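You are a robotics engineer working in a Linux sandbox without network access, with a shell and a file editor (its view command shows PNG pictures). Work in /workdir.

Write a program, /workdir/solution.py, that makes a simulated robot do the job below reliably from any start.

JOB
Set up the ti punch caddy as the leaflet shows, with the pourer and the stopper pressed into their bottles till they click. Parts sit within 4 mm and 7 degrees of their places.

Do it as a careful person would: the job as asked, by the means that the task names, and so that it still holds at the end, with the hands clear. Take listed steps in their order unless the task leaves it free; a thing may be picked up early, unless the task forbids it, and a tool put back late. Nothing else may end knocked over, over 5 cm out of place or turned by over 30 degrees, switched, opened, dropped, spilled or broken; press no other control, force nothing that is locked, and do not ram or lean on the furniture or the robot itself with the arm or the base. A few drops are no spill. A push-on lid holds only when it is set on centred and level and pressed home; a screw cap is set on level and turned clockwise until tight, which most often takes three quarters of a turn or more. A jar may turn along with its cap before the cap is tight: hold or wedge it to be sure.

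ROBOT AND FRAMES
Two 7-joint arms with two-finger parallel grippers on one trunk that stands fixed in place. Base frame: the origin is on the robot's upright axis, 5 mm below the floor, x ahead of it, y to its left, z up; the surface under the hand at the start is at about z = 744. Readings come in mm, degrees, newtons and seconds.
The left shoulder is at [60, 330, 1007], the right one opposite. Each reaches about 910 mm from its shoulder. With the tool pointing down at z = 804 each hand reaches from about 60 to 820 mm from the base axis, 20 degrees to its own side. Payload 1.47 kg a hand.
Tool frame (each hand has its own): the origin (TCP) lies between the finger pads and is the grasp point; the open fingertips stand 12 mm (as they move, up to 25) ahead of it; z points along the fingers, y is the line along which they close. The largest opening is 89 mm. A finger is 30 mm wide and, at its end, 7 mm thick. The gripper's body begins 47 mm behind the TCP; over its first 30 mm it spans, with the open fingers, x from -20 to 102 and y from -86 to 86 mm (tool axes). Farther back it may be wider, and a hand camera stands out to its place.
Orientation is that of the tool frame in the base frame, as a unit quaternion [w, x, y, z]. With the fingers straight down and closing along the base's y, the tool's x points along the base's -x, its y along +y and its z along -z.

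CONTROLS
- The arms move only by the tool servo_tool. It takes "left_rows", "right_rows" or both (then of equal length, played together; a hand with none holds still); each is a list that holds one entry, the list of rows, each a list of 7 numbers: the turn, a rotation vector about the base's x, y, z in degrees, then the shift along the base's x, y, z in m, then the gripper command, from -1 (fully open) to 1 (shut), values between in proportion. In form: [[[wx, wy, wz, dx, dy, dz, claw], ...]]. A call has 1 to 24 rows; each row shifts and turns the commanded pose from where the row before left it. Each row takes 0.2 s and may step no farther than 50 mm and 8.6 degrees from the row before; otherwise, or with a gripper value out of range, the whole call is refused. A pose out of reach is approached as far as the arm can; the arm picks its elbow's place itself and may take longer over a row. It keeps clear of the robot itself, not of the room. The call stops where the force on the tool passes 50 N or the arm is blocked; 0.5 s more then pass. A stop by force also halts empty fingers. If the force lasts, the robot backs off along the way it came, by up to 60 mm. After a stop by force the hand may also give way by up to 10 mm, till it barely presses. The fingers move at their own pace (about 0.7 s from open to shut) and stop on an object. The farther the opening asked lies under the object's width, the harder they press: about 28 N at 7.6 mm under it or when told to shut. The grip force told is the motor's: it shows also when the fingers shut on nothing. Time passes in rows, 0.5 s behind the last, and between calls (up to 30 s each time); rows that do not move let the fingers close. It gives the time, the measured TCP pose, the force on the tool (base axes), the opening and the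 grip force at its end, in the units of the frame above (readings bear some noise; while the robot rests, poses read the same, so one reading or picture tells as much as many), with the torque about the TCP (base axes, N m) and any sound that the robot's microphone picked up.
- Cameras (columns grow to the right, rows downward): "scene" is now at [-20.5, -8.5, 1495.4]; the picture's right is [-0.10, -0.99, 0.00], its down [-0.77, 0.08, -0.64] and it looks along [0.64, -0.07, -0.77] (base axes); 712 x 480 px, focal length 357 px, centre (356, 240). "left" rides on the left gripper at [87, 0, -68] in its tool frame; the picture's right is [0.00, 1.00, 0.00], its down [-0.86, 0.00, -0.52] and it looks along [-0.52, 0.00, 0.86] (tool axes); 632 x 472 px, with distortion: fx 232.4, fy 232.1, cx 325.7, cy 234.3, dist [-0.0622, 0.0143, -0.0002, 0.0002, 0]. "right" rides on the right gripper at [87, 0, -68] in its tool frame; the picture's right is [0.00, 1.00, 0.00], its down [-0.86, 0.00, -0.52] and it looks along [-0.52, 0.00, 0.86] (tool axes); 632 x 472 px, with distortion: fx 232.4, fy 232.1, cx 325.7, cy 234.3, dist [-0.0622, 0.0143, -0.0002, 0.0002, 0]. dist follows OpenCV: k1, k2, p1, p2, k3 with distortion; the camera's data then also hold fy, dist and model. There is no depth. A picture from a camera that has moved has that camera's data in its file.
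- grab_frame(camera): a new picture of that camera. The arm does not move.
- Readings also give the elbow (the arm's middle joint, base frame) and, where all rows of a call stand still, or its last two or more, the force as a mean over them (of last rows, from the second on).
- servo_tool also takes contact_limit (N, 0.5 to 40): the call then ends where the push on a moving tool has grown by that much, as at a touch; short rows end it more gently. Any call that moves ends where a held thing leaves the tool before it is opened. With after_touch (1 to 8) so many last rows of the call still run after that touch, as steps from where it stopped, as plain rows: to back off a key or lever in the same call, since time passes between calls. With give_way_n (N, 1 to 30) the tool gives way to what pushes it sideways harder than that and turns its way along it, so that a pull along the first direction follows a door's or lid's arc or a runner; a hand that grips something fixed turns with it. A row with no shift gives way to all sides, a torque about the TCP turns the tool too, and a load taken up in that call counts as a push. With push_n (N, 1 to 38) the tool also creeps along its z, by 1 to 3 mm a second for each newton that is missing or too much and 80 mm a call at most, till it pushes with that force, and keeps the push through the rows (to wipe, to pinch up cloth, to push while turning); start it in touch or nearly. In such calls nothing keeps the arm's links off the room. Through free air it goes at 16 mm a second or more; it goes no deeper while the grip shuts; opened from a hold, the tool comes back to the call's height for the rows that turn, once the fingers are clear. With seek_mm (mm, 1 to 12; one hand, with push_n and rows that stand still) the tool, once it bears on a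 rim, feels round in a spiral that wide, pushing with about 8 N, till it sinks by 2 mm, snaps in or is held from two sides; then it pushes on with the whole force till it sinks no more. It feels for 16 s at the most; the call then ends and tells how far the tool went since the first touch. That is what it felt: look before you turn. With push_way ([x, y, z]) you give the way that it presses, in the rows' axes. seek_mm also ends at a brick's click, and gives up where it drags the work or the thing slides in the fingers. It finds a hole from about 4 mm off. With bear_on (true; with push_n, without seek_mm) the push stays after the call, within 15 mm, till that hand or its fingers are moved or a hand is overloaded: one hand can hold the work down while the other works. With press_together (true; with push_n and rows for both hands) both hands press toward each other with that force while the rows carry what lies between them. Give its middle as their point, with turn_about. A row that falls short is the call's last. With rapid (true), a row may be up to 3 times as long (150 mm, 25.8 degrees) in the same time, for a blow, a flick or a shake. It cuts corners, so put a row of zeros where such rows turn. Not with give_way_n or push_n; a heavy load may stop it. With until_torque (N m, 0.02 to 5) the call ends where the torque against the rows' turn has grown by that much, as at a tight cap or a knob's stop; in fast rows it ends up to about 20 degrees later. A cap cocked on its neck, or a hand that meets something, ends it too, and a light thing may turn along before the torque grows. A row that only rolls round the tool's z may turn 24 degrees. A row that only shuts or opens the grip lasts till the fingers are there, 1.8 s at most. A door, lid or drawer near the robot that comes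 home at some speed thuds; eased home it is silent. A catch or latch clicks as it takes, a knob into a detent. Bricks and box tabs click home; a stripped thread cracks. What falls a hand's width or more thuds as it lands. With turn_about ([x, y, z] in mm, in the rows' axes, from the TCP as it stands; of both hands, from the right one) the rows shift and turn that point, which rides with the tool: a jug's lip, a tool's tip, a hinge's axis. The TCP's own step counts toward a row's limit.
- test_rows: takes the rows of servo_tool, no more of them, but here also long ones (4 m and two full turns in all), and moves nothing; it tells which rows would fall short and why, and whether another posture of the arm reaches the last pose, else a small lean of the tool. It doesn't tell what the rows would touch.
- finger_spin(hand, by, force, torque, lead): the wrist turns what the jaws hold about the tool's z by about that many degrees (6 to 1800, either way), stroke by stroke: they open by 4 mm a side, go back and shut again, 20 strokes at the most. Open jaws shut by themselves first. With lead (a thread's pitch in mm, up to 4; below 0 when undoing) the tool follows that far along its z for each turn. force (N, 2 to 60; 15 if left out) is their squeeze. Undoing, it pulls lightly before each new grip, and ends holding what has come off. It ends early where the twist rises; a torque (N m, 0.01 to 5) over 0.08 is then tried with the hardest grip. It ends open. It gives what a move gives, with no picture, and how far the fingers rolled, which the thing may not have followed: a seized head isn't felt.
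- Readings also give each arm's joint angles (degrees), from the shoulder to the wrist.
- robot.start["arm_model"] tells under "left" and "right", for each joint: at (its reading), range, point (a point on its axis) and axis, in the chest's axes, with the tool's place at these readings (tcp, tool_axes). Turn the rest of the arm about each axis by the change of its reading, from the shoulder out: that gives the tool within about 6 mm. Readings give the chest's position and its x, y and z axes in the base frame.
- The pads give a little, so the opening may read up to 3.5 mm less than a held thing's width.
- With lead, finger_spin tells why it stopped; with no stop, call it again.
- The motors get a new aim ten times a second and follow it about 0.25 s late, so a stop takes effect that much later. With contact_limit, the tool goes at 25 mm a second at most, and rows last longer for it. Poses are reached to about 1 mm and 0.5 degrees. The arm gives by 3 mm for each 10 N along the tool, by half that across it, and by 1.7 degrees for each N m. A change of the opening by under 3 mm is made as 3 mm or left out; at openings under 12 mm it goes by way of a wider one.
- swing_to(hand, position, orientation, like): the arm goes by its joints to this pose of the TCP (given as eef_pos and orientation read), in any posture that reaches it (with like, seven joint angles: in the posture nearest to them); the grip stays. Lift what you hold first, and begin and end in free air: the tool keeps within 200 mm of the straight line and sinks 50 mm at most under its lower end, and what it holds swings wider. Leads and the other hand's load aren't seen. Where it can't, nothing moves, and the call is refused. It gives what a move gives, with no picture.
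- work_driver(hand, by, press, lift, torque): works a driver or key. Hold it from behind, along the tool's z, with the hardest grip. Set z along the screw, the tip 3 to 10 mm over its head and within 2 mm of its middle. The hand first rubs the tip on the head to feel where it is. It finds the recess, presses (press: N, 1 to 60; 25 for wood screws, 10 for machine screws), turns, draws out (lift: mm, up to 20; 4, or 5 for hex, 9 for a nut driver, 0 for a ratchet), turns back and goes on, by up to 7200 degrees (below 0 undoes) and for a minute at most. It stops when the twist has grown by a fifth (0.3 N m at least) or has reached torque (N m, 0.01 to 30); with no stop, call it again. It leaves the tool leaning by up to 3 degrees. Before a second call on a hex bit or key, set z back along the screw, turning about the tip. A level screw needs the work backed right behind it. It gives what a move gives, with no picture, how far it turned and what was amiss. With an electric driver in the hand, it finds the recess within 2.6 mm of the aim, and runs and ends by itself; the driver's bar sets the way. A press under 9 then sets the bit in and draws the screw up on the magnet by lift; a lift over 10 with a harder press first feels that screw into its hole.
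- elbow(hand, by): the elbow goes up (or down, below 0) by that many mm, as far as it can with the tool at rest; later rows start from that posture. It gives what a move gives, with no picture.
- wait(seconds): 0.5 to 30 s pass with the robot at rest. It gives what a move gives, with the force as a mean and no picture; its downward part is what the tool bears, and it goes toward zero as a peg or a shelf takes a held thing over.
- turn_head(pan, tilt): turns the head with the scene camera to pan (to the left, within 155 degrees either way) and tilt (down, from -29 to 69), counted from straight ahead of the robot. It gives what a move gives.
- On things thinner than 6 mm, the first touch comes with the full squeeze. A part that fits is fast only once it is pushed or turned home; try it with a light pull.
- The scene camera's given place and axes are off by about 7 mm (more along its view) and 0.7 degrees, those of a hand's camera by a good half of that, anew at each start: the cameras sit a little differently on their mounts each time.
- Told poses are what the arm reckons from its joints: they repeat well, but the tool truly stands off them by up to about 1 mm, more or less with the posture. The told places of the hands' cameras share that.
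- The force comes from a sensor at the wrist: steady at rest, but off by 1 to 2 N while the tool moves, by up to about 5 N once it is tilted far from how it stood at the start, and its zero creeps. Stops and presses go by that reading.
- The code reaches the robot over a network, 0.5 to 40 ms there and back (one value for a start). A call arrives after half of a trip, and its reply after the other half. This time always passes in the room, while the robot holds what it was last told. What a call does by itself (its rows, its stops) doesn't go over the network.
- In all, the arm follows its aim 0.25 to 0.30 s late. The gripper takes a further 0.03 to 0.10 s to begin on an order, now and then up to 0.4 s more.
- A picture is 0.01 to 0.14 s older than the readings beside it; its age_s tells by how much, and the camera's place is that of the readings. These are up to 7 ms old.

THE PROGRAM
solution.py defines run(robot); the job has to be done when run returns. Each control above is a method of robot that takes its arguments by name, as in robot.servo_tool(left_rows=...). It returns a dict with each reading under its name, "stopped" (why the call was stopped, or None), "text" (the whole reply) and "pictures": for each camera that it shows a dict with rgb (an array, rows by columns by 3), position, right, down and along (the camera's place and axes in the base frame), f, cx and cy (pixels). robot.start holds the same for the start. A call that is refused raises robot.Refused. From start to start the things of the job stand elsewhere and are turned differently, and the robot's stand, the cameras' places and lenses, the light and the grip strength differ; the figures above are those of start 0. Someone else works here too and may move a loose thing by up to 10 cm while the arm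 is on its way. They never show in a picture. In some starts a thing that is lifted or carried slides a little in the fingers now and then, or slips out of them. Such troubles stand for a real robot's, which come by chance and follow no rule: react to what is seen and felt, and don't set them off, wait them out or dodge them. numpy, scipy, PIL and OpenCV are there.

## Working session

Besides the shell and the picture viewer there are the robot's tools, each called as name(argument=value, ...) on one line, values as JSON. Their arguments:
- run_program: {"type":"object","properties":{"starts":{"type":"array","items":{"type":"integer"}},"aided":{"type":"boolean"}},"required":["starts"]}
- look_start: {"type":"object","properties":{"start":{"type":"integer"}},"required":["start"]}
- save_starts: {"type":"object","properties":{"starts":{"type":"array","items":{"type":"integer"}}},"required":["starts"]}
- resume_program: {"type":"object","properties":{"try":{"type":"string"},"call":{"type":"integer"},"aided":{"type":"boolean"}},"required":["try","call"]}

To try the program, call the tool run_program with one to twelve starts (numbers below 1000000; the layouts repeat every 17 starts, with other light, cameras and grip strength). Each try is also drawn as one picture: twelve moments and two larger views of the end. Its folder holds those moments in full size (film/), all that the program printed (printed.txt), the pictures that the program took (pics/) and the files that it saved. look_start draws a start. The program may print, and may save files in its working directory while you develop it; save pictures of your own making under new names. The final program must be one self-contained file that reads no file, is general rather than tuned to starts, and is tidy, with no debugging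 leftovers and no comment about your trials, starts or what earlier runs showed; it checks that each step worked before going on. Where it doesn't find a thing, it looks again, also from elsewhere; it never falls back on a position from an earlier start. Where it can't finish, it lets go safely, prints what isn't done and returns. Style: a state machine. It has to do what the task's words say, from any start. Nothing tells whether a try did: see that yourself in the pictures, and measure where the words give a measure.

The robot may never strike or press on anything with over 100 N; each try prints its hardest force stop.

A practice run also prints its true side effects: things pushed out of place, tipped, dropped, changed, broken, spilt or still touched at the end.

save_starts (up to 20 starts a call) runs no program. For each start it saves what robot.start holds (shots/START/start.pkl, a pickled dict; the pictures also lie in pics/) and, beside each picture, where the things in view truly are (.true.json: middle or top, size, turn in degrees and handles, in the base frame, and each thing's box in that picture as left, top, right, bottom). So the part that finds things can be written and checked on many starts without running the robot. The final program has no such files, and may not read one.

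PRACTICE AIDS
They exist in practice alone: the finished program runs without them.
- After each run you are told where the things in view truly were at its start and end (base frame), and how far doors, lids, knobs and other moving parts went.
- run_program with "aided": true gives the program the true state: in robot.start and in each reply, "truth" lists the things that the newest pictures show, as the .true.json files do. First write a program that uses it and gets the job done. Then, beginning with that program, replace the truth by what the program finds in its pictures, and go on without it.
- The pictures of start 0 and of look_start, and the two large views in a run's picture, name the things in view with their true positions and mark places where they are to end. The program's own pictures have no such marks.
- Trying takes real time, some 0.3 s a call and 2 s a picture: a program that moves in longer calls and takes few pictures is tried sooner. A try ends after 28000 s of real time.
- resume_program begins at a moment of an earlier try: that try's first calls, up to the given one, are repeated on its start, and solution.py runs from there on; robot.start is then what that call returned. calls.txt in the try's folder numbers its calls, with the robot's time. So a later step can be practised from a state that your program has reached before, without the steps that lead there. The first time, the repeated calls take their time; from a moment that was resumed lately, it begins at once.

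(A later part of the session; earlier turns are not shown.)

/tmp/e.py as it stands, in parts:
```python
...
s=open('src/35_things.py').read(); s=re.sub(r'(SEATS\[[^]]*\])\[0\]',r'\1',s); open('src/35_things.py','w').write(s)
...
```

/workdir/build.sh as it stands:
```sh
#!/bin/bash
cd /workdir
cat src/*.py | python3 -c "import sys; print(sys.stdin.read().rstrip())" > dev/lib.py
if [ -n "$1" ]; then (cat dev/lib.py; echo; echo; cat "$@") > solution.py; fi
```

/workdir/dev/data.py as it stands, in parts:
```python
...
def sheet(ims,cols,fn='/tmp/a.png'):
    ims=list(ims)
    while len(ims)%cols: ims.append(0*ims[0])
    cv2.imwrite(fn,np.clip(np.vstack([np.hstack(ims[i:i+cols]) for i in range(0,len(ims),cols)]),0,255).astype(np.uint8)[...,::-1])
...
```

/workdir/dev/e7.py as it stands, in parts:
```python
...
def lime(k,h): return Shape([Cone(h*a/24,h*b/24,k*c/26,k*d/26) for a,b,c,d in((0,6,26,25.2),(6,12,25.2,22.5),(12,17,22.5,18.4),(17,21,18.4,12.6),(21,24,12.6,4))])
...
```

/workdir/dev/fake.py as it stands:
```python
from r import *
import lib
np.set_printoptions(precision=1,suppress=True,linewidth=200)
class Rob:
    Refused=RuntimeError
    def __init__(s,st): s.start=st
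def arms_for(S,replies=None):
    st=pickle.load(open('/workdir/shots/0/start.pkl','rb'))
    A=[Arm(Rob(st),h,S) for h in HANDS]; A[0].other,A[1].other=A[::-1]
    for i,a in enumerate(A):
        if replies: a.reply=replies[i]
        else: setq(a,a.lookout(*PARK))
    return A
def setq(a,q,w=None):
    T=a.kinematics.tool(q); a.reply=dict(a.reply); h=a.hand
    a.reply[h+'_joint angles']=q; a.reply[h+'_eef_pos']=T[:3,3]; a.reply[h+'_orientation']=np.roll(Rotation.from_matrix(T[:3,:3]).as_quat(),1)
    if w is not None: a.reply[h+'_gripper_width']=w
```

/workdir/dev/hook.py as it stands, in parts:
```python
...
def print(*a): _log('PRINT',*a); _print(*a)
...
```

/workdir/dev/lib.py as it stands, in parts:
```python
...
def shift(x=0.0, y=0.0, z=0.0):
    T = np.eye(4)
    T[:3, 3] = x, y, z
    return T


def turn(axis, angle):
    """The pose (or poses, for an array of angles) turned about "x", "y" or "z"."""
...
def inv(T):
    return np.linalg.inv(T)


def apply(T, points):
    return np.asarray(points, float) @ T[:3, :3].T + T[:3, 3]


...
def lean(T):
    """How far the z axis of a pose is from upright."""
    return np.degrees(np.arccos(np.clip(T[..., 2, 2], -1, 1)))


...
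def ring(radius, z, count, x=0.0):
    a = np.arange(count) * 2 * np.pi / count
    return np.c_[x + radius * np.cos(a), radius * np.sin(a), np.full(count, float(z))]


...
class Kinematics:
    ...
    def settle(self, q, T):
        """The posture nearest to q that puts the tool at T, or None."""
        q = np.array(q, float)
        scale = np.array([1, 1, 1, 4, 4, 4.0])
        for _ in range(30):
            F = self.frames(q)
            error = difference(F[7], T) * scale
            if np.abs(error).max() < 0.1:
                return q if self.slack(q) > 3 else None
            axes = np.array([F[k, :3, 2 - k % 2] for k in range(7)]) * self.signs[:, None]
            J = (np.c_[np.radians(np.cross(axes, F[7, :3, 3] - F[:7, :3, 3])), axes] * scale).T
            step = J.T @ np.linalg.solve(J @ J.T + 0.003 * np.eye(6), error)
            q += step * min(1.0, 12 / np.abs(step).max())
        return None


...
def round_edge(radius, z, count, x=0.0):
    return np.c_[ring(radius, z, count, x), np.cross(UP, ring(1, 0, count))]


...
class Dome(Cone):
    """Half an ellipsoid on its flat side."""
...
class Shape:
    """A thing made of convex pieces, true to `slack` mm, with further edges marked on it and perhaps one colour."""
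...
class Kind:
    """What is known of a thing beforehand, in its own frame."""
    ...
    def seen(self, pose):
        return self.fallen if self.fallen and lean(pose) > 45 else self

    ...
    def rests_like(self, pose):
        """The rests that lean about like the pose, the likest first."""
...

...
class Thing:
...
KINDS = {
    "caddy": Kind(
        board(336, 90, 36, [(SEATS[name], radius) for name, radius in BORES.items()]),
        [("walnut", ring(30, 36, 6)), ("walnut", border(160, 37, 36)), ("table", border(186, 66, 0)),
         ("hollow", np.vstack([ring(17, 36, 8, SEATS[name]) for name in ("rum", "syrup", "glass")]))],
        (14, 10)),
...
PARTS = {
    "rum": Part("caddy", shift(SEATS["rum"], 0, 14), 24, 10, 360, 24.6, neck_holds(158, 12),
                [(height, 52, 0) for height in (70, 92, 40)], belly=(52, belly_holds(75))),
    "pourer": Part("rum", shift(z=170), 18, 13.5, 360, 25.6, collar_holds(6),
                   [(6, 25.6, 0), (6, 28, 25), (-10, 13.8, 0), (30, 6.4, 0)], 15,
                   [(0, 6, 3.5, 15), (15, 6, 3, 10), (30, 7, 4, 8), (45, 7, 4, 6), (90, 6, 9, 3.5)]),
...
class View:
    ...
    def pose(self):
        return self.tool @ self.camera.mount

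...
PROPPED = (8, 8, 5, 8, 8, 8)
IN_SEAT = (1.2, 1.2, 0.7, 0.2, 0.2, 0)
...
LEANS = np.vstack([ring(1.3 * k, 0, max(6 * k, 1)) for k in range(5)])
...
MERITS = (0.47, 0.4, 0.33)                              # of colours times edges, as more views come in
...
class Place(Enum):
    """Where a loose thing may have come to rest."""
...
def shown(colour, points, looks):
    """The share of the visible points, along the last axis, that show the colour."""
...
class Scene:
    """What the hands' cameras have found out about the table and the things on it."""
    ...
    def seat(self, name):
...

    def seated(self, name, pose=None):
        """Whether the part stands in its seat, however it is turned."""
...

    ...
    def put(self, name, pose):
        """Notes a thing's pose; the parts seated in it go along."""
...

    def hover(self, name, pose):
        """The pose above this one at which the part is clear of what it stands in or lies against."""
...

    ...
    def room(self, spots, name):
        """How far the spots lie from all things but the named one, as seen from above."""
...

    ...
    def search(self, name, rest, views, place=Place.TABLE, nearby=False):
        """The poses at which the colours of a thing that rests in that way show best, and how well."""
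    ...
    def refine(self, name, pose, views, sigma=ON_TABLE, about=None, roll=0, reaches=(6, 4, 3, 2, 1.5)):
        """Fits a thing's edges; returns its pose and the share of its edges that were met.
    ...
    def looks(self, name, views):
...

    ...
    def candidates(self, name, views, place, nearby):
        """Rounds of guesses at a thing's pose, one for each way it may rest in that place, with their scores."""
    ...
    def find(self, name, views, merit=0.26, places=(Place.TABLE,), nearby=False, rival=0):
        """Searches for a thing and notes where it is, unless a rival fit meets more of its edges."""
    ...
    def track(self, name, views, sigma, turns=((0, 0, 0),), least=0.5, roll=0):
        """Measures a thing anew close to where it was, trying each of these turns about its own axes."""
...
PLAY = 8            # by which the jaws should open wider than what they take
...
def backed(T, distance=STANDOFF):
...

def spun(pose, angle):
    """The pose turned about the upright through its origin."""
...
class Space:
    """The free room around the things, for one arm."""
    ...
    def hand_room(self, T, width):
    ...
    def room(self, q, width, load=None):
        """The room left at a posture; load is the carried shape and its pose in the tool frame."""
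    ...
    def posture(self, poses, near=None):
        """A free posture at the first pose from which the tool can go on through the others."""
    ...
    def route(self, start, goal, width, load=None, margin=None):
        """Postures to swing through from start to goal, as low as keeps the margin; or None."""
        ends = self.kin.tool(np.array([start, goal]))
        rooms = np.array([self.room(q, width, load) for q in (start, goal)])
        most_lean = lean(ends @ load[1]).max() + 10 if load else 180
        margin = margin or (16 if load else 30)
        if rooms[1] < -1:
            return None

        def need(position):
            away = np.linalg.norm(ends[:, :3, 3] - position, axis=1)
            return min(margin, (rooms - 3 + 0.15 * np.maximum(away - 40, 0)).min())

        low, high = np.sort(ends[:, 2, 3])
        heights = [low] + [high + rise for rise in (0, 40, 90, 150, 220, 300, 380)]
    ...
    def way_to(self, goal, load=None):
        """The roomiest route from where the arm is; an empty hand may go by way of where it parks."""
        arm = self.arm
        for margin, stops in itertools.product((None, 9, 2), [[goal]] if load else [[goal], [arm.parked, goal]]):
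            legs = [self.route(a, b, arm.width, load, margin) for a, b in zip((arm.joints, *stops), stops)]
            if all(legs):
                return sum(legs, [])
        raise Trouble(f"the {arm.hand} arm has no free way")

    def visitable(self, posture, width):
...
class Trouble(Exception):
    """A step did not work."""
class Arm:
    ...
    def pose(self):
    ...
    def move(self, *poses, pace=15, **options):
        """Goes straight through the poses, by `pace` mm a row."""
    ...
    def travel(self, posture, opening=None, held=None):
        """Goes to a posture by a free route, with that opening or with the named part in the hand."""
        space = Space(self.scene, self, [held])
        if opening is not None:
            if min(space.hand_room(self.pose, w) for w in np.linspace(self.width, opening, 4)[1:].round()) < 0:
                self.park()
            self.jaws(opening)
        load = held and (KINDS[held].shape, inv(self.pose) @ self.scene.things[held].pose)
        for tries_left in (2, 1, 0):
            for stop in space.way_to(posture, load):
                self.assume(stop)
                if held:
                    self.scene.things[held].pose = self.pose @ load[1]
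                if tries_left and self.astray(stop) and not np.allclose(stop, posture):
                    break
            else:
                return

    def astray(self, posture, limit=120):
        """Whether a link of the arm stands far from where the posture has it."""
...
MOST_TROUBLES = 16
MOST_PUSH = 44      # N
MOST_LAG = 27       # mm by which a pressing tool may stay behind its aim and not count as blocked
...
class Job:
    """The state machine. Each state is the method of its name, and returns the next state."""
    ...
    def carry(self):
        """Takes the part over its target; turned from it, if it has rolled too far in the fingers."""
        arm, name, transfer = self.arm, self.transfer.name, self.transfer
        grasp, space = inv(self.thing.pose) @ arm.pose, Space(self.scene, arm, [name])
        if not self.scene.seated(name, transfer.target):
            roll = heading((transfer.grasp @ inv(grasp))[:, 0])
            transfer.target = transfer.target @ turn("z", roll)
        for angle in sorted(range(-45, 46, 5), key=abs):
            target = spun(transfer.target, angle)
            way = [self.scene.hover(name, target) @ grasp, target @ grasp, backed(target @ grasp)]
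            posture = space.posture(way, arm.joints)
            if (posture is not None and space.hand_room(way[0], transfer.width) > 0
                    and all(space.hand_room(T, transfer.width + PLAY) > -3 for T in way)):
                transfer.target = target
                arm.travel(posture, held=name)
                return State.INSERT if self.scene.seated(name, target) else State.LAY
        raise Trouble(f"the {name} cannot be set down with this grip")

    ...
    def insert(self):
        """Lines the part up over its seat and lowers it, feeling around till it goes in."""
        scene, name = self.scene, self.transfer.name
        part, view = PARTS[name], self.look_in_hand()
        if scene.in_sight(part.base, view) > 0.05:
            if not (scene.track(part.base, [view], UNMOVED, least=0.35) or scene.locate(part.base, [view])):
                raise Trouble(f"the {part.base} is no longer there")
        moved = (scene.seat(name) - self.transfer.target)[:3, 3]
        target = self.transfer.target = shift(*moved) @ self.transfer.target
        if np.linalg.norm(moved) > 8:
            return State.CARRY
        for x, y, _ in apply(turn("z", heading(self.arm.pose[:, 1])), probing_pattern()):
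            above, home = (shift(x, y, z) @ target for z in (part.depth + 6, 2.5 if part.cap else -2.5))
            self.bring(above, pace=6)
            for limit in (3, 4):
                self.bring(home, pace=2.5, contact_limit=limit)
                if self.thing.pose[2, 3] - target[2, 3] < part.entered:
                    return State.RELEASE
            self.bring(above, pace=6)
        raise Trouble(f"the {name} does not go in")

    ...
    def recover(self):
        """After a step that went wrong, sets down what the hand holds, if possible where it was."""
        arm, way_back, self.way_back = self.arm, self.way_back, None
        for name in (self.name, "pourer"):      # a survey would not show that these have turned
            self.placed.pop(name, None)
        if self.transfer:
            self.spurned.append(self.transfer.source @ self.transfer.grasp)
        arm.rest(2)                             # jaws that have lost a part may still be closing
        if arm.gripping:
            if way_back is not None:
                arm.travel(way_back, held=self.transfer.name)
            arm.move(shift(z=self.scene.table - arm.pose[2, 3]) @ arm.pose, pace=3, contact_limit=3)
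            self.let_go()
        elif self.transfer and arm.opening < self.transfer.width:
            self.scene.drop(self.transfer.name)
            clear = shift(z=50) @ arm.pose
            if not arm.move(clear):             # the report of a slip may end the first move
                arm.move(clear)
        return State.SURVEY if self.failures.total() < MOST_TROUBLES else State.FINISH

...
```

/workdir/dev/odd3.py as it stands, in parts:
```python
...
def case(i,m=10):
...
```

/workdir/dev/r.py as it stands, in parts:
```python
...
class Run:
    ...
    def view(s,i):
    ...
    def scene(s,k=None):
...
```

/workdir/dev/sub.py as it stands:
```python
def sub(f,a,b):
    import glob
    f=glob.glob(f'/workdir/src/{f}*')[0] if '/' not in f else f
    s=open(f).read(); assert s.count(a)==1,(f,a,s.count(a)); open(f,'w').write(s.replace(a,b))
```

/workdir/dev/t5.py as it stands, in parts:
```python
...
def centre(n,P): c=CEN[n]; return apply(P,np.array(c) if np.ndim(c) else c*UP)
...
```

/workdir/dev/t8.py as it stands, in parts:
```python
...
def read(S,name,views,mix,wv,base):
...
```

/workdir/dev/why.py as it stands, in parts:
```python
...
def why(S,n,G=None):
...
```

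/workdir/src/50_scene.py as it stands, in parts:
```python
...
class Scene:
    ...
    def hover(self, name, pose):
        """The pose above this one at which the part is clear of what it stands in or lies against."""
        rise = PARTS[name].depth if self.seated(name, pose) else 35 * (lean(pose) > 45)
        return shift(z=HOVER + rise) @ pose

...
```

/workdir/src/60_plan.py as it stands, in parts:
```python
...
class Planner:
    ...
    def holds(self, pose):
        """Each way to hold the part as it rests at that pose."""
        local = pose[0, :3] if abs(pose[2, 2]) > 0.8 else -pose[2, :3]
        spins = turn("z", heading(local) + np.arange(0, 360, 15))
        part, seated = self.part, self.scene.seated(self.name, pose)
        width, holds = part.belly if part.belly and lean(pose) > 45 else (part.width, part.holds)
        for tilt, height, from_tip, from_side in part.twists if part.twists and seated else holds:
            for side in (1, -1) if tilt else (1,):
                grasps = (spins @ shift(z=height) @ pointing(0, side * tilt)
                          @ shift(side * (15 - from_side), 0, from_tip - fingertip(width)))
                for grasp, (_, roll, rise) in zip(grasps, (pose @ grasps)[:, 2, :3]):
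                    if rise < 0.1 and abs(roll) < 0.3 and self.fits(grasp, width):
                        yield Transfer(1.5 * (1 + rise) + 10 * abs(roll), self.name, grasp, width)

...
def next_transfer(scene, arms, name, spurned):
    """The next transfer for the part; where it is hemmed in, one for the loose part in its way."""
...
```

```bash
cd /workdir; export OMP_NUM_THREADS=1 OPENBLAS_NUM_THREADS=1; pgrep -fa p9.py; PYTHONPATH=dev:$PYTHONPATH python - <<'E'
from sub import sub
sub('40','''    "red": ((1.15''','''    "flesh": ((0.1, 0.42), (-1.2, -0.4), (0.1, 0.9)),
    "red": ((1.15''')
sub('35','''    "lime": Kind(
        Shape([Dome(25.4, 24)], colour="lime", slack=2),
        [("lime", ring(18, 6, 8)), ("not lime", ring(34, 6, 8))],
        (8, 360)),
''','''    "lime": lime(),
''')
sub('35','''def page(across''','''def lime():
    """It belongs on its cut side; on its round side it stays at almost any lean."""
    pieces = [Dome(25.4, 24)]
    fallen = Kind(
        Shape(pieces, [round_edge(24.5, -0.1, 32)], slack=2),
        [("flesh", ring(6, 0, 4)), ("flesh", ring(18, 0, 12)), ("not flesh", ring(29, 0, 12))],
        (8, 20))
    return Kind(
        Shape(pieces, colour="lime", slack=2),
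        [("lime", ring(18, 6, 8)), ("not lime", ring(34, 6, 8))],
        (8, 360), tuple(turn("y", angle) for angle in (0, 120, 135, 150, 165, 179)), fallen=fallen)


def page(across''')
sub('35','''(45, 9.2, 5, 5), (60, 8.6, 6, 4)], soft=True),''','''(45, 9.2, 5, 5), (60, 8.6, 6, 4)],
                 [(3, 51, 0)], soft=True),''')
sub('60','''        It is set down the way it usually rests. Failing that, a fallen part stays fallen, and one
        that stands on its head is let go aslant, so that it topples onto its side.
''','''        It is set down the way it usually rests. Failing that, one that stands on its head is let
        go aslant, so that it topples into that rest, and one that has fallen stays fallen.
''')
sub('60','''        rests = [usual] + [self.kind.rests[-1]] * (self.kind.seen(self.pose) is self.kind.fallen)
        rests += [turn("y", 25) @ usual] * int(lean(self.pose) > 150)
''','''        rests = [usual]
        if lean(self.kind.rests_like(self.pose)[0]) > 110:
            rests += [turn("y", angle) @ usual for angle in self.part.slants]
        elif self.kind.seen(self.pose) is self.kind.fallen:
            rests.append(self.kind.rests[-1])
''')
sub('35','''    soft: bool = False
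''','''    slants: tuple = ()              # leans from which it topples into its usual rest
    soft: bool = False
''')
sub('35','''(0, 29, 90)], 14),''','''(0, 29, 90)], 14, slants=(25,)),''')
sub('35','''[(3, 51, 0)], soft=True''','''[(3, 51, 0)], slants=(20, 35, 50, 60), soft=True''')
sub('50','(-3 * propped, 3 * propped)','(-(70 // kind.sloping) * propped, 3 * propped)')
sub('50','for rise in (6, 20, 34)','for rise in (6, 20, 34, 48)')
E
./build.sh; cd dev; cp /tmp/cases.pkl /tmp/cases62.pkl; python odd.py 28 | tail -22
```

```text
63 050_start12 pourer 10 135 [678.0, 42.0] 51 88
65 050_start12 stopper 10 396 [760.0, 277.0] 11 66
66 050_start12 lime 28 489 [675.0, -60.0] 15 138
68 050_start13 pourer 10 135 [739.0, 370.0] 208 0
69 050_start13 syrup 10 270 [695.0, 174.0] 102 0
72 050_start13 glass 28 528 [427.0, 380.0] 361 34
73 050_start2 rum 10 39 [772.0, 379.0] 123 0
74 050_start2 pourer 10 153 [757.0, 263.0] 40 65
75 050_start2 pourer 10 393 [762.0, 259.0] 40 64
79 050_start2 glass 28 969 [701.0, 205.0] 73 0
87 050_start3 glass 10 1150 [668.0, -33.0] 59 0
89 050_start5 rum 10 41 [752.0, 168.0] 99 0
91 050_start5 pourer 10 267 [751.0, 169.0] 207 0
92 050_start5 syrup 20 367 [752.0, 115.0] 87 25
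93 050_start6 rum 10 42 [665.0, 117.0] 125 0
98 050_start6 lime 10 471 [680.0, -149.0] 52 0
104 050_start7 lime 10 411 [739.0, -56.0] 50 0
105 050_start7 glass 10 507 [647.0, 20.0] 48 58
106 050_start7 glass 10 841 [719.0, -29.0] 59 58
112 050_start8 stopper 10 658 [621.0, 27.0] 11 66
115 050_start8 stick 10 850 [647.0, 216.0] 27 75
116
```

```bash
cd /workdir/dev; export OMP_NUM_THREADS=1 OPENBLAS_NUM_THREADS=1; pkill -STOP -f p9.py; timeout 560 python odd7.py 66 92 49 105 106 115 79 59 61 39; wc -l /tmp/p9b.txt
```

```text
66 lime True [2. 0. 2.] 135/138 6s | ('lime', 'right', np.float64(7.6), 51, 0, np.False_) 18s
49 glass True [ 1.  0. -2.] 53/53 24s | ('glass', 'left', np.float64(1.7), 56, 0, np.True_) 25s
92 syrup False [ -9. -33.  75.] 2/25 44s
105 glass True [ 4.  1. -2.] 61/58 25s | ('glass', 'right', np.float64(0.5), 56, 0, np.True_) 26s
106 glass True [-0.  2. -5.] 52/58 41s | ('glass', 'left', np.float64(0.5), 56, 0, np.True_) 41s
79 glass False [ 1.  2. 55.] 0/0 39s
115 stick True [1. 0. 1.] 75/75 64s | ('stick', 'left', np.float64(6.3), 7, 0, np.True_) 68s
59 rum True [3. 2. 0.] 67/66 35s | ('rum', 'left', np.float64(1.1), 52, 0, np.True_) 35s
61 syrup True [-5.  2.  4.] 121/122 32s | ('syrup', 'left', np.float64(10.2), 42, 0, np.False_) 38s
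39 pourer True [1. 0. 0.] 47/50 34s | ('pourer', 'left', np.float64(7.1), 25.6, 0, np.True_) 35s
10 /tmp/p9b.txt
```

```bash
cd /workdir/dev; export OMP_NUM_THREADS=1 OPENBLAS_NUM_THREADS=1; cut -c1-140 /tmp/p9b.txt; cat > odd4.py <<'E'
from odd3 import *
def f(i):
    S,n,V,t=case(i); t0=time.time(); out=[f'== {i} {n} tilt {t["tilt"]}']
    for gs in S.candidates(n,V,Place.PROPPED,False):
        for g,sc in gs:
            Q,met=S.refine(n,g,V,PROPPED,roll=15); out.append(f'  {sc:.2f} {(centre(n,g)-t["centre"]).round()} {lean(g):.0f} -> {met:.2f} {(centre(n,Q)-t["centre"]).round()} {lean(Q):.0f} {time.time()-t0:.0f}s {[round(float(shown(c,apply(g,p),S.looks(n,V))),2) for c,p in (KINDS[n].fallen or KINDS[n]).traces]}')
    if i==92:
        P=turn('z',88)@turn('y',25); P=shift(*(np.add(t['centre'],(.7,.7,0))-centre(n,P)))@P
        Q,met=S.refine(n,P,V,PROPPED,roll=15); out.append(f'truth {met:.2f} {(centre(n,Q)-t["centre"]).round()} {[round(float(shown(c,apply(Q,p),S.looks(n,V))),2) for c,p in KINDS[n].fallen.traces]}')
    print('\n'.join(out),flush=True)
if __name__=='__main__':
    from multiprocessing import Pool
    cv2.setNumThreads(1)
    Pool(2).map(f,[int(a) for a in sys.argv[1:]],1)
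E
python odd4.py 92 79
```

```text
ok  27 L10 9 moves 16s rum: L0 | pour: R4s L0 | syru: R4s R0 | stop: L0 | lime: R2 | glas: R0 | stic: R0
ok  26 L9 8 moves 18s rum: L0 | pour: R5s L0 | syru: L0 | stop: L1 | lime: R0 | glas: R0 | stic: L1
ok  29 L12 8 moves 17s rum: R1 | pour: L6s R0 | syru: R0 | stop: L1 | lime: R1 | glas: R0 | stic: R1
ok  28 L11 8 moves 23s rum: L0 | pour: L0 | syru: L0 | stop: R1 | lime: L0 | glas: L0 | stic: R4s L1
ok  31 L14 9 moves 28s rum: L1 | pour: R4s L0 | syru: L1 | stop: L1 | lime: R0 | glas: R0 | stic: R7t R1
ok  30 L13 9 moves 35s rum: R0 | pour: L6s R0 | syru: R1 | stop: L6t R0 | lime: R1 | glas: R0 | stic: R1
ok  32 L15 9 moves 26s rum: L0 | pour: R10t L5s L0 | syru: L0 | stop: L1 | lime: L1 | glas: L0 | stic: L1
ok  33 L16 10 moves 61s rum: R0 | pour: L5t R1 | syru: R1 | stop: R1 | lime: R2 | glas: L4t R0 | stic: L4t R1
ok  35 L1 7 moves 13s rum: R0 | pour: R1 | syru: R1 | stop: R2 | lime: R1 | glas: R1 | stic: R0
ok  34 L0 10 moves 53s rum: L0 | pour: R1 | syru: L6s R1 | stop: R6t L0 | lime: R1 | glas: L1 | stic: L3t R0
== 79 glass tilt 0
  0.66 [  2.  10. -37.] 3 -> 0.41 [ -3.  10. -35.] 1 8s [0.68, 0.69, 0.77, 0.4, 0.76, 0.66, 0.76]
  0.64 [-1.  2.  2.] 82 -> 0.40 [-3.  2.  1.] 82 13s [0.77, 0.72, 0.68, 0.49, 0.88, 0.78, 0.35]
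  0.64 [ 18.   9. -27.] 86 -> 0.40 [ 23.   9. -38.] 91 16s [0.88, 0.8, 0.69, 0.51, 0.62, 0.52, 0.57]
  0.62 [  6.  14. -12.] 62 -> 0.43 [  9.  14. -13.] 58 19s [0.84, 0.79, 0.61, 0.47, 0.64, 0.68, 0.43]
== 92 syrup tilt 25
  0.98 [ -6.  -6. -22.] 18 -> 0.41 [ -2.  -8. -21.] 20 8s [0.93, 0.99, 0.98, 0.94, 1.0, 1.0, 0.99]
  0.97 [ 1. 11. -8.] 7 -> 0.45 [ 1.  2. -4.] 15 14s [0.93, 0.97, 1.0, 0.92, 1.0, 0.99, 1.0]
  0.95 [ -7.   9. -13.] 10 -> 0.41 [ -5.   3. -16.] 12 18s [0.93, 0.93, 1.0, 0.89, 1.0, 0.92, 1.0]
  0.96 [  9.  15. -12.] 14 -> 0.46 [ 10.  18. -16.] 11 23s [0.92, 0.96, 1.0, 0.87, 1.0, 0.98, 1.0]
truth 0.84 [-0.  1. -2.] [0.84, 0.94, 0.9, 0.91, 1.0, 1.0, 0.99]
```

```bash
cd /workdir; export OMP_NUM_THREADS=1 OPENBLAS_NUM_THREADS=1; PYTHONPATH=dev:$PYTHONPATH python - <<'E'
from sub import sub
sub('50','''                or self.find(name, views, MERITS[0] if seated else merit, Place)
''','''                or self.find(name, views, MERITS[0] if seated else merit, Place)
                or (known and self.find_cocked(name, views))
''')
sub('50','''    def settle(self, name''','''    def find_cocked(self, name, views):
        """Whether a bottle has fallen with one edge into its seat, and leans far over."""
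        trial = copy(self)
        trial.things = {**self.things, name: Thing(KINDS[name], shift(z=9) @ self.seat(name))}
        there = KINDS[name].label and trial.track(name, views, PROPPED, 6 * LEANS, least=0.75)
        if there:
            self.put(name, trial.things[name].pose)
        return there

    def settle(self, name''')
E
./build.sh; cd dev; timeout 400 python odd7.py 92 79; pkill -CONT -f p9.py; pgrep -fa p9.py | wc -l
```

```text
79 glass False [ 1.  2. 55.] 0/0 41s
92 syrup True [-0.  1. -2.] 25/25 65s | None 65s
3
```

```bash
cd /workdir/dev; export OMP_NUM_THREADS=1 OPENBLAS_NUM_THREADS=1; cat > s6.py <<'E'
from why import why
from odd3 import *
S,n,V,t=case(92)
P=turn('z',88)@turn('y',25); P=shift(*(np.add(t['centre'],(.7,.7,0))-centre(n,P)))@P
S.things[n].pose=S.refine(n,P,V,PROPPED)[0]
why(S,n)
E
python s6.py
```

```text
syrup [745.   90.4 775.3] 745.5396107770982 head 75 lean 25.0 [742.3  47.1 745.6]
Counter({'far': 190}) 54
   -4.6 -4.6 0 right 702 33 -99 73/50 1 22.2 [-10.   2. 126.]
   -4.6 -4.6 1 right 702 33 -99 73/-50 -1 22.2 [-10.   2. 126.]
takes 0  
takes 0  
```

```bash
cd /workdir; export OMP_NUM_THREADS=1 OPENBLAS_NUM_THREADS=1; sed -i 's/part.belly if part.belly and lean(pose) > 45 else/part.belly if part.belly and lean(pose) > 20 else/' src/60_plan.py; ./build.sh; cd dev; cat >> s6.py <<'E'
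from fake import arms_for
tr=next_transfer(S,arms_for(S),n,()); print(tr and (tr.arm.hand,tr.cost,S.seated(n,tr.target)))
E
python s6.py; cd ..; for s in 2 3 7 8; do echo == $s; grep -nE "PRINT|  plan " runs/050_start$s/log.txt | cut -c1-170 | grep -B2 -A1 -E "PRINT (grasp|carry: the|reach|lift|plan|insert|inspect|recover)"; done
```

```text
syrup [745.   90.4 775.3] 745.5396107770982 head 75 lean 25.0 [742.3  47.1 745.6]
Counter({'far': 94, 'noik': 4}) 50
   12.7 12.7 0 right 665 33 33 74/65 1 42 [-11.   3.  53.]
   11.3 11.3 0 right 682 33 33 73/50 1 42 [-11.   2.  56.]
takes 14 lllllllllllhhl 
takes 14 lllllllllllhhl 
None
== 2
271:[126 208s] PRINT carry: practice pourer [742. 246. 959.] 57
344:[158 241s]   plan pourer left cost 10.3 w 6.4 63/30 > -43/59 [769.5 284.  757.7] [523.5 -83.5 742.2]
381:[166 285s] PRINT grasp: the fingers met something on the way to the pourer
454:[197 317s]   plan pourer left cost 12.7 w 6.4 68/30 > 5/62 [771.7 288.1 754.3] [664.8 401.3 742.2]
491:[205 360s] PRINT grasp: the fingers met something on the way to the pourer
562:[236 394s]   plan pourer left cost 12.0 w 6.4 69/45 > -115/69 [767.5 286.9 761.9] [ 518.7 -224.8  742.2]
614:[247 440s] PRINT carry: the pourer cannot be set down with this grip
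692:[285 488s]   plan pourer left cost 13.9 w 6.4 7/30 > -36/55 [782.2 282.4 756.1] [522.5 -84.3 742.2]
719:[293 531s] PRINT grasp: the fingers met something on the way to the pourer
792:[325 564s]   plan pourer left cost 10.3 w 6.4 -108/0 > 108/-24 [773.5 283.3 766.8] [416.5  63.5 742.2]
810:[330 602s] PRINT reach: the pourer does not show where it was
882:[362 637s]   plan pourer left cost 12.5 w 6.4 -108/0 > 102/-26 [773.2 283.6 766.2] [416.5  63.5 742.2]
== 3
427:[156 255s]   plan pourer right cost 6.6 w 28 -49/30 > -5/30 [ 803.2 -219.   754.4] [ 515.7 -377.5  754.4]
467:[161 292s]   plan pourer right cost 13.8 w 6.4 9/34 > 45/0 [ 881.4 -143.9  754.3] [403.5   3.5 754.3]
482:[168 310s] PRINT grasp: the fingers met something on the way to the pourer
541:[200 342s]   plan pourer right cost 6.6 w 28 -49/30 > -5/30 [ 803.3 -219.   754.4] [ 515.7 -377.5  754.4]
634:[211 388s] PRINT lift: the pourer has shifted in the grip
737:[248 434s]   plan pourer right cost 7.2 w 28 -40/54 > -5/54 [ 801.  -217.9  754.4] [ 515.7 -377.5  754.4]
--
1603:[660 1058s] PRINT carry: practice lime [ 653. -140.  813.] 1
1685:[707 1136s]   plan lime right cost 0.8 w 51 -90/-15 > 86/-15 [ 653.3 -138.   741.7] [675.9  36.4 774.4]
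1705:[721 1158s] PRINT grasp: the fingers missed the lime
1824:[767 1239s]   plan lime right cost 0.3 w 51 15/30 > 50/30 [ 562.4 -161.1  741.7] [676.   36.7 774.5]
== 7
1314:[778 1201s]   plan glass right cost 0.5 w 56 10/6 > 91/-60 [686.7  29.3 762.7] [734.2 -31.8 755. ]
1347:[785 1216s]   plan glass right cost 0.6 w 56 11/24 > 95/-60 [693.6  32.4 780.9] [734.2 -31.8 755. ]
1376:[789 1221s] PRINT reach: the glass does not show where it was
1515:[838 1302s]   plan glass right cost 0.5 w 56 8/8 > 94/-60 [687.6  28.2 763.3] [734.1 -31.7 755. ]
1548:[845 1315s]   plan glass left cost 0.7 w 56 11/-24 > -25/60 [693.3  31.8 780.9] [734.1 -31.7 755. ]
1631:[887 1375s] PRINT inspect: the glass does not show in its seat
1768:[937 1458s]   plan glass left cost 0.5 w 56 -13/7 > 25/-45 [744.7 -33.3 765. ] [734.  -31.7 755.1]
1848:[953 1483s] PRINT insert: the glass has shifted in the grip
1975:[1006 1576s]   plan glass right cost 0.8 w 56 -18/-28 > 19/30 [750.9 -36.2 767.9] [734.1 -31.9 755.1]
== 8
69:[34 42s]   plan rum left cost 0.7 w 24.6 45/30 > -77/30 [755.6 383.4 743.3] [761.1  38.1 757.2]
87:[49 89s] PRINT carry: practice rum [706. 371. 847.] 1
154:[80 121s] PRINT plan: no way found to set the rum
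218:[110 183s]   plan rum left cost 11.7 w 52 -112/54 > -60/54 [574.8 415.1 769.2] [ 615.6 -297.7  769.2]
230:[121 227s] PRINT carry: the left arm has no free way
232:[121 227s] PRINT recover: the left arm has no free way
299:[157 266s]   plan rum left cost 6.2 w 52 62/-15 > 60/75 [598.1 433.9 769.2] [400.    0.  743.3]
303:[161 300s] PRINT reach: the rum does not show where it was
366:[193 334s]   plan rum left cost 8.1 w 52 62/-15 > 60/75 [598.1 433.9 769.2] [400.    0.  743.3]
```

```bash
cd /workdir; export OMP_NUM_THREADS=1 OPENBLAS_NUM_THREADS=1; sed -i 's/else 35 \* (lean(pose) > 45)/else 35 * (lean(pose) > 20)/' src/50_scene.py; ./build.sh; (cd dev; python s6.py | tail -1); sed -n 1685,1708p runs/050_start3/log.txt | cut -c1-190; echo; sed -n '150,156p;218,236p;299,304p' runs/050_start8/log.txt | cut -c1-190; grep "fit.* rum" runs/050_start8/log.txt | sed -n 3,14p | cut -c1-190
```

```text
('right', np.float64(5.473016506147644), np.False_)
[707 1136s]   plan lime right cost 0.8 w 51 -90/-15 > 86/-15 [ 653.3 -138.   741.7] [675.9  36.4 774.4]
[707 1136s] REACH lime
[708 1142s]     swing l 0.0  p [419.3, 379.9, 1110.1] f [0.7, -0.9, -1.7] w 88.7 g 0 
[709 1143s]     servo r [0. 0. 0.]  p [419.9, -379.9, 1110.0] f [0.0, 0.3, -2.6] w 66.7 g 0 
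[710 1146s]     swing r 1.0  p [606.7, -176.0, 880.6] f [-0.1, 0.1, -0.1] w 66.7 g 0 
[711 1147s]     swing r 1.0  p [653.7, -125.1, 823.0] f [0.0, -0.1, 0.0] w 66.7 g 0 
[713 1148s]   fit 1047 lime [144] d [-1.8 -1.9 -0.  -0.   0.   0. ] met 0.39 ev 0.59 TRUE-err [ 0.5 -1.9 -0.4] yaw -99 tilt 0/0
[713 1148s]   fit 1048 lime [144] d [-1.8 -1.9 -0.  -0.   0.   0. ] met 0.39 ev 0.59 TRUE-err [ 0.5 -1.9 -0.4] yaw -99 tilt 0/0
[713 1148s]   fit 1049 lime [144] d [ 1.  12.2 -0.  -0.   0.   0. ] met 0.40 ev 0.70 TRUE-err [ 0.5 -1.8 -0.3] yaw 9 tilt 0/0
[713 1148s]   fit 1050 lime [144] d [ 3.  -8.9  0.   0.   0.   0. ] met 0.10 ev 0.36 TRUE-err [ 10.6 -36.5  -0.3] yaw -99 tilt 0/0
[713 1148s]   find lime False {'nearby': True, 'rival': np.float64(0.542156862745098)}
[713 1148s] GRASP lime
[714 1149s]     servo r [ -2.2  -7.5 -19.7]  p [650.6, -133.4, 802.7] f [-0.3, -0.1, 0.2] w 66.7 g 0 
[715 1152s]     servo r [ -0.   -9.1 -33.8] {'contact_limit': 4} p [651.1, -142.3, 769.0] f [-0.2, 0.1, -0.1] w 66.7 g 0 
[716 1153s]     servo r [0. 0. 0.]  p [650.9, -142.3, 769.0] f [-0.1, -0.1, -0.2] w 45.9 g 0 
[717 1154s]     servo r [0. 0. 0.]  p [650.9, -142.3, 769.0] f [-0.1, 0.0, 0.2] w 42.8 g 0 
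[718 1155s]     servo r [0. 0. 0.]  p [650.9, -142.2, 769.3] f [-0.2, 0.2, 0.9] w 40.0 g 1 
[719 1156s]     servo r [0. 0. 0.]  p [650.9, -142.2, 769.3] f [-0.1, 0.0, 0.2] w 66.7 g 0 
[720 1157s]     servo r [-0.7  3.3 14.3]  p [650.8, -138.9, 783.3] f [0.0, 0.1, 0.0] w 66.7 g 0 
[721 1158s]     servo r [-0.2  9.6 38.2]  p [649.9, -129.6, 821.1] f [-0.1, 0.0, -0.2] w 66.7 g 0 
[721 1158s] PRINT grasp: the fingers missed the lime
[721 1158s] RECOVER lime
[721 1158s] SURVEY lime
[722 1161s]     swing r 2.0  p [660.4, -428.7, 1109.7] f [-0.2, 0.3, -2.6] w 66.7 g 0 

[80 121s]   fit 83 glass [19, 20, 21] d [ 1.9  4.7  0.   0.  -0.  -2.6] met 0.18 ev 0.74 TRUE-err [  11.2 -265.9   18.6] yaw 41 tilt 84/0
[80 121s]   find glass True {}
[80 121s] CHOOSE rum
[80 121s] PLAN rum
[80 121s] PRINT plan: no way found to set the rum
[80 121s] RECOVER rum
[80 121s] SURVEY rum
[110 183s]   plan rum left cost 11.7 w 52 -112/54 > -60/54 [574.8 415.1 769.2] [ 615.6 -297.7  769.2]
[110 183s] REACH rum
[111 214s]     servo l [0. 0. 0.]  p [419.5, 379.8, 1109.7] f [-0.4, 0.2, 0.5] w 68.0 g 0 
[112 217s]     swing l 0.0  p [528.2, 415.7, 911.8] f [-0.2, 0.5, 0.2] w 68.0 g 0 
[113 218s]     swing l 0.0  p [582.7, 434.0, 813.1] f [-0.1, 0.6, 0.3] w 68.0 g 0 
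[115 219s] GRASP rum
[116 220s]     servo l [ -6.6 -15.8 -12.4]  p [575.1, 417.3, 800.3] f [0.3, 0.2, 0.4] w 68.0 g 0 
[117 223s]     servo l [-10.4 -26.3 -20.6] {'contact_limit': 4} p [564.7, 391.2, 779.6] f [0.1, 0.2, 0.4] w 68.0 g 0 
[118 224s]     servo l [0. 0. 0.]  p [564.7, 391.6, 779.5] f [0.1, 0.3, 0.5] w 50.8 g 28 
[118 224s] LIFT rum
[119 226s]     servo l [-0.9 -0.3 61.4]  p [563.4, 392.1, 841.0] f [0.1, 0.3, -3.3] w 50.8 g 28 
[121 227s] CARRY rum
[121 227s] PRINT carry: the left arm has no free way
[121 227s] RECOVER rum
[121 227s] PRINT recover: the left arm has no free way
[121 227s] RECOVER rum
[122 230s]     servo l [ -0.9   0.3 -71.4] {'contact_limit': 3} p [564.1, 391.3, 834.7] f [0.2, 0.3, -3.1] w 50.8 g 27 stopped in row 4 (left hand): the force on the tool changed by as much 
[123 231s]     servo l [0. 0. 0.]  p [564.2, 391.3, 834.8] f [0.3, 0.3, 0.4] w 68.4 g 0 
[124 232s]     servo l [ 4.6 11.3  8.8]  p [568.1, 402.8, 843.2] f [0.2, 0.2, 0.3] w 68.4 g 0 
[157 266s]   plan rum left cost 6.2 w 52 62/-15 > 60/75 [598.1 433.9 769.2] [400.    0.  743.3]
[157 266s] REACH rum
[158 297s]     servo l [0. 0. 0.]  p [419.9, 380.1, 1110.2] f [-0.5, 0.3, 0.4] w 68.0 g 0 
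[159 299s]     swing l 1.0  p [571.3, 382.5, 835.3] f [0.1, 0.4, -0.1] w 68.0 g 0 
[161 300s] PRINT reach: the rum does not show where it was
[161 300s] RECOVER rum
[34 42s]   fit 6 rum [7, 8, 9] d [-7.2 -6.4 -0.   0.   0.   5.9] met 0.23 ev 0.83 TRUE-err [-217.6 -268.9  -29.8] yaw -121 tilt 90/0
[34 42s]   fit 7 rum [0] d [-0.1  0.7  0.2  0.   0.  -0. ] met 0.89 ev 0.61 TRUE-err [1.7 1.  0.5] yaw -77 tilt 0/0
[34 42s]   fit 8 rum [1] d [ 0.3 -0.1 -0.2  0.1  0.   0. ] met 0.91 ev 0.80 TRUE-err [2.  0.2 0.1] yaw -77 tilt 0/0
[34 42s]   fit 9 rum [2] d [ 0.4 -0.6 -0.3  0.  -0.1  0. ] met 0.92 ev 0.90 TRUE-err [ 2.  -0.3  0. ] yaw -77 tilt 0/0
[34 42s]   fit 10 rum [3] d [-1.   0.7 -0.4  0.   0.   0. ] met 0.89 ev 0.84 TRUE-err [ 0.7  1.  -0.1] yaw -77 tilt 0/0
[34 42s]   fit 11 rum [4] d [ 0.3  0.3 -0.2  0.  -0.   0. ] met 0.86 ev 0.81 TRUE-err [1.9 0.6 0.1] yaw -77 tilt 0/0
[34 42s]   fit 12 rum [5] d [0. 0. 0. 0. 0. 0.] met 0.00 ev 0.30 TRUE-err [1.6 0.4 0.3] yaw -77 tilt 0/0
[34 42s]   fit 13 rum [6] d [-0.2 -1.2 -0.4  0.  -0.1  0. ] met 0.92 ev 0.90 TRUE-err [ 1.3 -0.8 -0.1] yaw -77 tilt 0/0
[34 42s]   fit 14 rum [7] d [-0.1 -0.6 -0.3  0.  -0.   0. ] met 1.00 ev 0.46 TRUE-err [ 1.5 -0.3 -0. ] yaw -77 tilt 0/0
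[34 42s]   fit 15 rum [8] d [0. 0. 0. 0. 0. 0.] met 0.00 ev 0.30 TRUE-err [1.6 0.4 0.3] yaw -77 tilt 0/0
[34 42s]   fit 16 rum [9] d [0. 0. 0. 0. 0. 0.] met 0.00 ev 0.30 TRUE-err [1.6 0.4 0.3] yaw -77 tilt 0/0
[38 77s]   fit 39 rum [10] d [-0.7  0.1  0.1  0.   0.  -0. ] met 0.95 ev 0.56 TRUE-err [0.9 0.5 0.4] yaw 0 tilt 0/0
```

```bash
cd /workdir/dev; export OMP_NUM_THREADS=1 OPENBLAS_NUM_THREADS=1; sed -n 212,217p ../runs/050_start8/log.txt | cut -c1-100; cat > s6.py <<'E'
from fake import *
R=Run('050_start3'); R2=Run('050_start8')
sheet([R.view(144).image,R2.view(33).image],2)
import re
L=open(R2.d+'/log.txt').read().split('\n'); k=[int(re.search(r'fit (\d+)',x)[1]) for x in L[:218] if '  fit ' in x][-1]
S=R2.scene(k); A=arms_for(S); t=next_transfer(S,A,'rum',()); print(t.cost,t.target[:3,3],t.roll)
a=t.arm; sp=Space(S,a,['rum']); q=a.kinematics.settle(t.posture,S.hover('rum',t.source)@t.grasp); setq(a,q,50.8); load=(KINDS['rum'].shape,inv(t.grasp))
print(sp.room(q,50.8,load))
for ang in (0,-5,5,-10,10,-20,20):
    tg=spun(t.target,ang); way=[S.hover('rum',tg)@t.grasp,tg@t.grasp,backed(tg@t.grasp)]; g=sp.posture(way,q)
    print(ang,g,sp.room(g,50.8,load),[bool(sp.route(q,g,50.8,load,m)) for m in (None,9,2)])
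E
python s6.py
```

```text
[110 183s]   fit 121 glass [29, 30, 31] d [ 0.1  0.  -0.  -0.  -0.  -0. ] met 0.85 ev 0.70 TRUE-err 
[110 183s]   fit 122 glass [29, 30, 31] d [ 2.9 -2.8 -0.   0.  -0.  -4.2] met 0.09 ev 0.70 TRUE-err 
[110 183s]   fit 123 glass [29, 30, 31] d [ 5.8  0.7  0.   0.  -0.   0.5] met 0.22 ev 0.75 TRUE-err 
[110 183s]   find glass True {}
[110 183s] CHOOSE rum
[110 183s] PLAN rum
11.726197769420011 [ 615.6 -297.7  769.2] 0
-2.633069535241173
0 [ 55.   71.7 -10.8  47.1  64.   14.2 -59.8] 33.0 [True, True, True]Traceback (most recent call last):
  File "/workdir/dev/s6.py", line 11, in <module>
    print(ang,g,sp.room(g,50.8,load),[bool(sp.route(q,g,50.8,load,m)) for m in (None,9,2)])
                                           ~~~~~~~~^^^^^^^^^^^^^^^^^
  File "/workdir/dev/lib.py", line 1367, in route
    ends = self.kin.tool(np.array([start, goal]))
                         ~~~~~~~~^^^^^^^^^^^^^^^
ValueError: setting an array element with a sequence. The requested array has an inhomogeneous shape after 1 dimensions. The detected shape was (2,) + inhomogeneous part.
```

View /tmp/a.png

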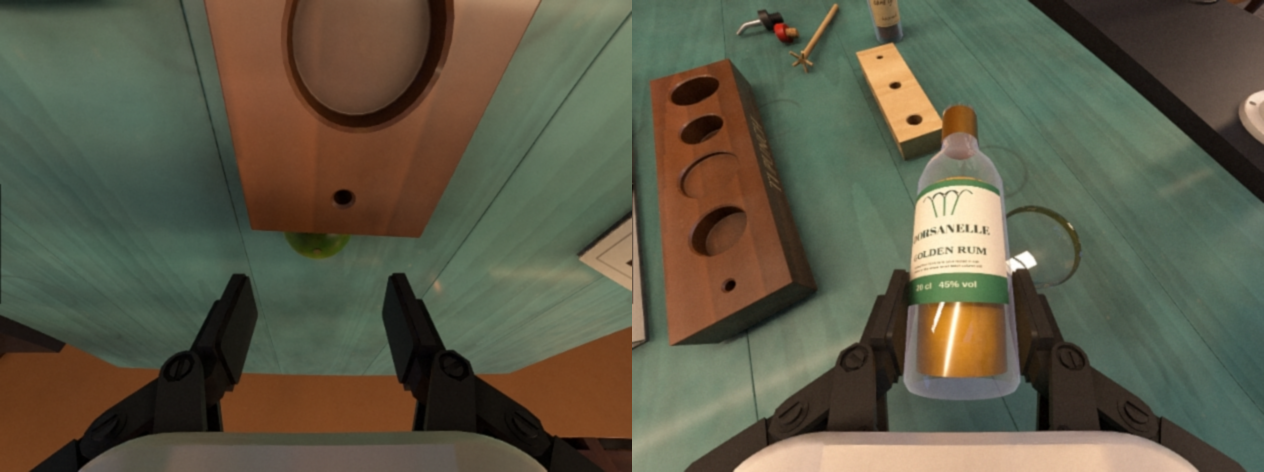

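```bash
cd /workdir; export OMP_NUM_THREADS=1 OPENBLAS_NUM_THREADS=1; PYTHONPATH=dev:$PYTHONPATH python - <<'E'
from sub import sub
sub('80','''                    and all(space.hand_room(T, transfer.width + PLAY) > -3 for T in way)):
''','''                    and all(space.hand_room(T, transfer.width + PLAY) > -3 for T in way)
                    and space.way_to(posture, (KINDS[name].shape, inv(grasp)))):
''')
sub('60','''        raise Trouble(f"the {arm.hand} arm has no free way")
''','''        return None
''')
sub('60','''"""The roomiest route from where the arm is; an empty hand may go by way of where it parks."""''','''"""The roomiest route from where the arm is, or None; an empty hand may go by way of where it parks."""''')
sub('70','''            for stop in space.way_to(posture, load):
''','''            stops = space.way_to(posture, load)
            if not stops:
                raise Trouble(f"the {self.hand} arm has no free way")
            for stop in stops:
''')
sub('80','''            if way_back is not None:
''','''            if way_back is not None and arm.astray(way_back, 5):
''')
sub('80','''            arm.move(shift(z=self.scene.table - arm.pose[2, 3]) @ arm.pose, pace=3, contact_limit=3)
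''','''            for limit in TOUCHES:
                arm.move(shift(z=self.scene.table - arm.pose[2, 3]) @ arm.pose, pace=3, contact_limit=limit)
''')
sub('80','for limit in (3, 4):','for limit in TOUCHES:')
sub('80','''MOST_PUSH = 44 ''','''TOUCHES = (3, 4)    # N; a touch counts when it is felt twice
MOST_PUSH = 44 ''')
sub('60','if rooms[1] < -1:','if rooms[1] < -4:')
E
./build.sh; grep -c ok /tmp/p9b.txt; grep BAD /tmp/p9b.txt; grep -n "practice lime" runs/050_start12/log.txt;  grep -n "practice syrup" runs/050_start5/log.txt; grep -n "practice glass" runs/050_start7/log.txt;  grep -n "practice pourer" runs/050_start2/log.txt; cat runs/048_start539/printed.txt runs/048_start533/printed.txt; grep -n -B1 -A3 "left the tool" runs/048_start539/calls.txt | cut -c1-200 | head -30
```

```text
27
1035:[587 940s] PRINT carry: practice lime [678.  -0. 840.] 1
674:[341 555s] PRINT carry: practice syrup [741.  81. 846.] 2
1177:[730 1120s] PRINT carry: practice glass [699.  23. 825.] 0
271:[126 208s] PRINT carry: practice pourer [742. 246. 959.] 57
grasp: the fingers missed the stopper
carry: the left arm did not arrive (stopped (left hand): the held thing left the tool; the commanded pose is now the measured one)
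plan: no way found to set the stopper
plan: no way found to set the stopper
Not done: the stopper is not in its seat; the lime is not in its seat; the glass is not in its seat; the stick is not in its seat.
carry: the left arm did not arrive (stopped (left hand): the held thing left the tool; the commanded pose is now the measured one)
plan: no way found to set the rum
plan: no way found to set the rum
Not done: the rum is not in its seat; the pourer is not in its seat; the syrup is not in its seat; the stopper is not in its seat; the lime is not in its seat; the glass is not in its seat; the stick is not in its seat.
```

```bash
cd /workdir; sed -i 's/if rooms\[1\] < -4:/if rooms[1] < -3:/' src/60_plan.py; ls dev/*.py | tr '\n' ' '; cat > dev/resume.py <<'E'
# practice: begin from a half-done state
_acc=Scene.account_for
def _a(s,name,views,merit):
    if name in PARTS and name not in s.things and PARTS[name].base in s.things and (PARTS[name].base=='caddy' or s.seated(PARTS[name].base)):
        if s.refine(name,s.seat(name),views,IN_SEAT)[1]>0.65:
            s.things[name]=Thing(KINDS[name],s.seat(name)); _DONE.append(name); return True
    return _acc(s,name,views,merit)
Scene.account_for=_a; _DONE=[]
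_ch=Job.choose
def _c(s):
    for n in _DONE: s.placed[n]=None; s.pressed[n]=None
    _DONE.clear(); return _ch(s)
Job.choose=_c
E
./build.sh dev/hook.py dev/resume.py
```

```text
dev/base0.py dev/base1.py dev/behind.py dev/c1.py dev/c2.py dev/c3.py dev/c35.py dev/c4.py dev/c5.py dev/clean.py dev/data.py dev/drop.py dev/drop2.py dev/e1.py dev/e2.py dev/e3.py dev/e4.py dev/e5.py dev/e6.py dev/e7.py dev/fake.py dev/fall.py dev/g1.py dev/g2.py dev/g3.py dev/gl1.py dev/gl2.py dev/gl3.py dev/gl4.py dev/gl5.py dev/gl6.py dev/gl7.py dev/gl8.py dev/h1.py dev/h2.py dev/hook.py dev/i1.py dev/i2.py dev/i3.py dev/i4.py dev/kin.py dev/l1.py dev/l2.py dev/l3.py dev/l4.py dev/l5.py dev/l6.py dev/l7.py dev/l8.py dev/lay.py dev/lb1.py dev/lb2.py dev/lib.py dev/lib48.py dev/limex.py dev/m1.py dev/m2.py dev/m3.py dev/m4.py dev/m5.py dev/m6.py dev/m7.py dev/mem.py dev/metro.py dev/metro_fn.py dev/mkresume.py dev/neck.py dev/odd.py dev/odd2.py dev/odd3.py dev/odd4.py dev/odd5.py dev/odd6.py dev/odd7.py dev/p1.py dev/p10.py dev/p11.py dev/p12.py dev/p13.py dev/p2.py dev/p3.py dev/p4.py dev/p5.py dev/p6.py dev/p7.py dev/p8.py dev/p9.py dev/q1.py dev/q2.py dev/q3.py dev/r.py dev/s1.py dev/s2.py dev/s3.py dev/s4.py dev/s5.py dev/s6.py dev/s9.py dev/st.py dev/sub.py dev/sv.py dev/t1.py dev/t2.py dev/t3.py dev/t4.py dev/t5.py dev/t6.py dev/t7.py dev/t8.py dev/tr.py dev/why.py dev/x1.py dev/x2.py 
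```

resume_program(try="050_start12", call=587, aided=true)

```text
start 12: the program ran to its end; ended at 1340 s after 256 calls; force stops 0; side effects: none; picture: runs/051_start12/film.png
truly, at the start (base frame, mm): punch caddy middle [654.0, 172.0, 760.0], turned -81.0 degrees; small rum bottle middle [684.0, 397.0, 826.0], turned 19.0 degrees; small syrup bottle middle [812.0, 42.0, 804.0], turned 33.0 degrees; serving lime middle [742.0, -93.0, 754.0], turned -59.0 degrees; small punch glass middle [361.0, 397.0, 777.0], turned -12.0 degrees; forked swizzle stick middle [468.0, 273.0, 750.0], turned 27.0 degrees; rum pourer middle [499.0, -17.0, 754.0], turned 88.0 degrees; syrup stopper middle [777.0, 266.0, 753.0], turned 68.0 degrees; drying block middle [523.0, 96.0, 756.0], turned -67.0 degrees
truly, at the end (base frame, mm): punch caddy middle [653.0, 173.0, 760.0], turned -81.0 degrees; small rum bottle middle [634.0, 293.0, 840.0], turned -82.0 degrees; small syrup bottle middle [645.0, 219.0, 822.0], turned -81.0 degrees; serving lime middle [657.0, 152.0, 787.0], turned -90.0 degrees; small punch glass middle [668.0, 85.0, 801.0], turned -105.0 degrees; forked swizzle stick middle [679.0, 31.0, 846.0], turned -8.0 degrees; rum pourer middle [634.0, 294.0, 947.0], turned -83.0 degrees; syrup stopper middle [645.0, 219.0, 884.0], turned 26.0 degrees
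lift: the lime has shifted in the grip
The caddy is set up.
time 1340 calls 256 pics 54 cpu 130
```

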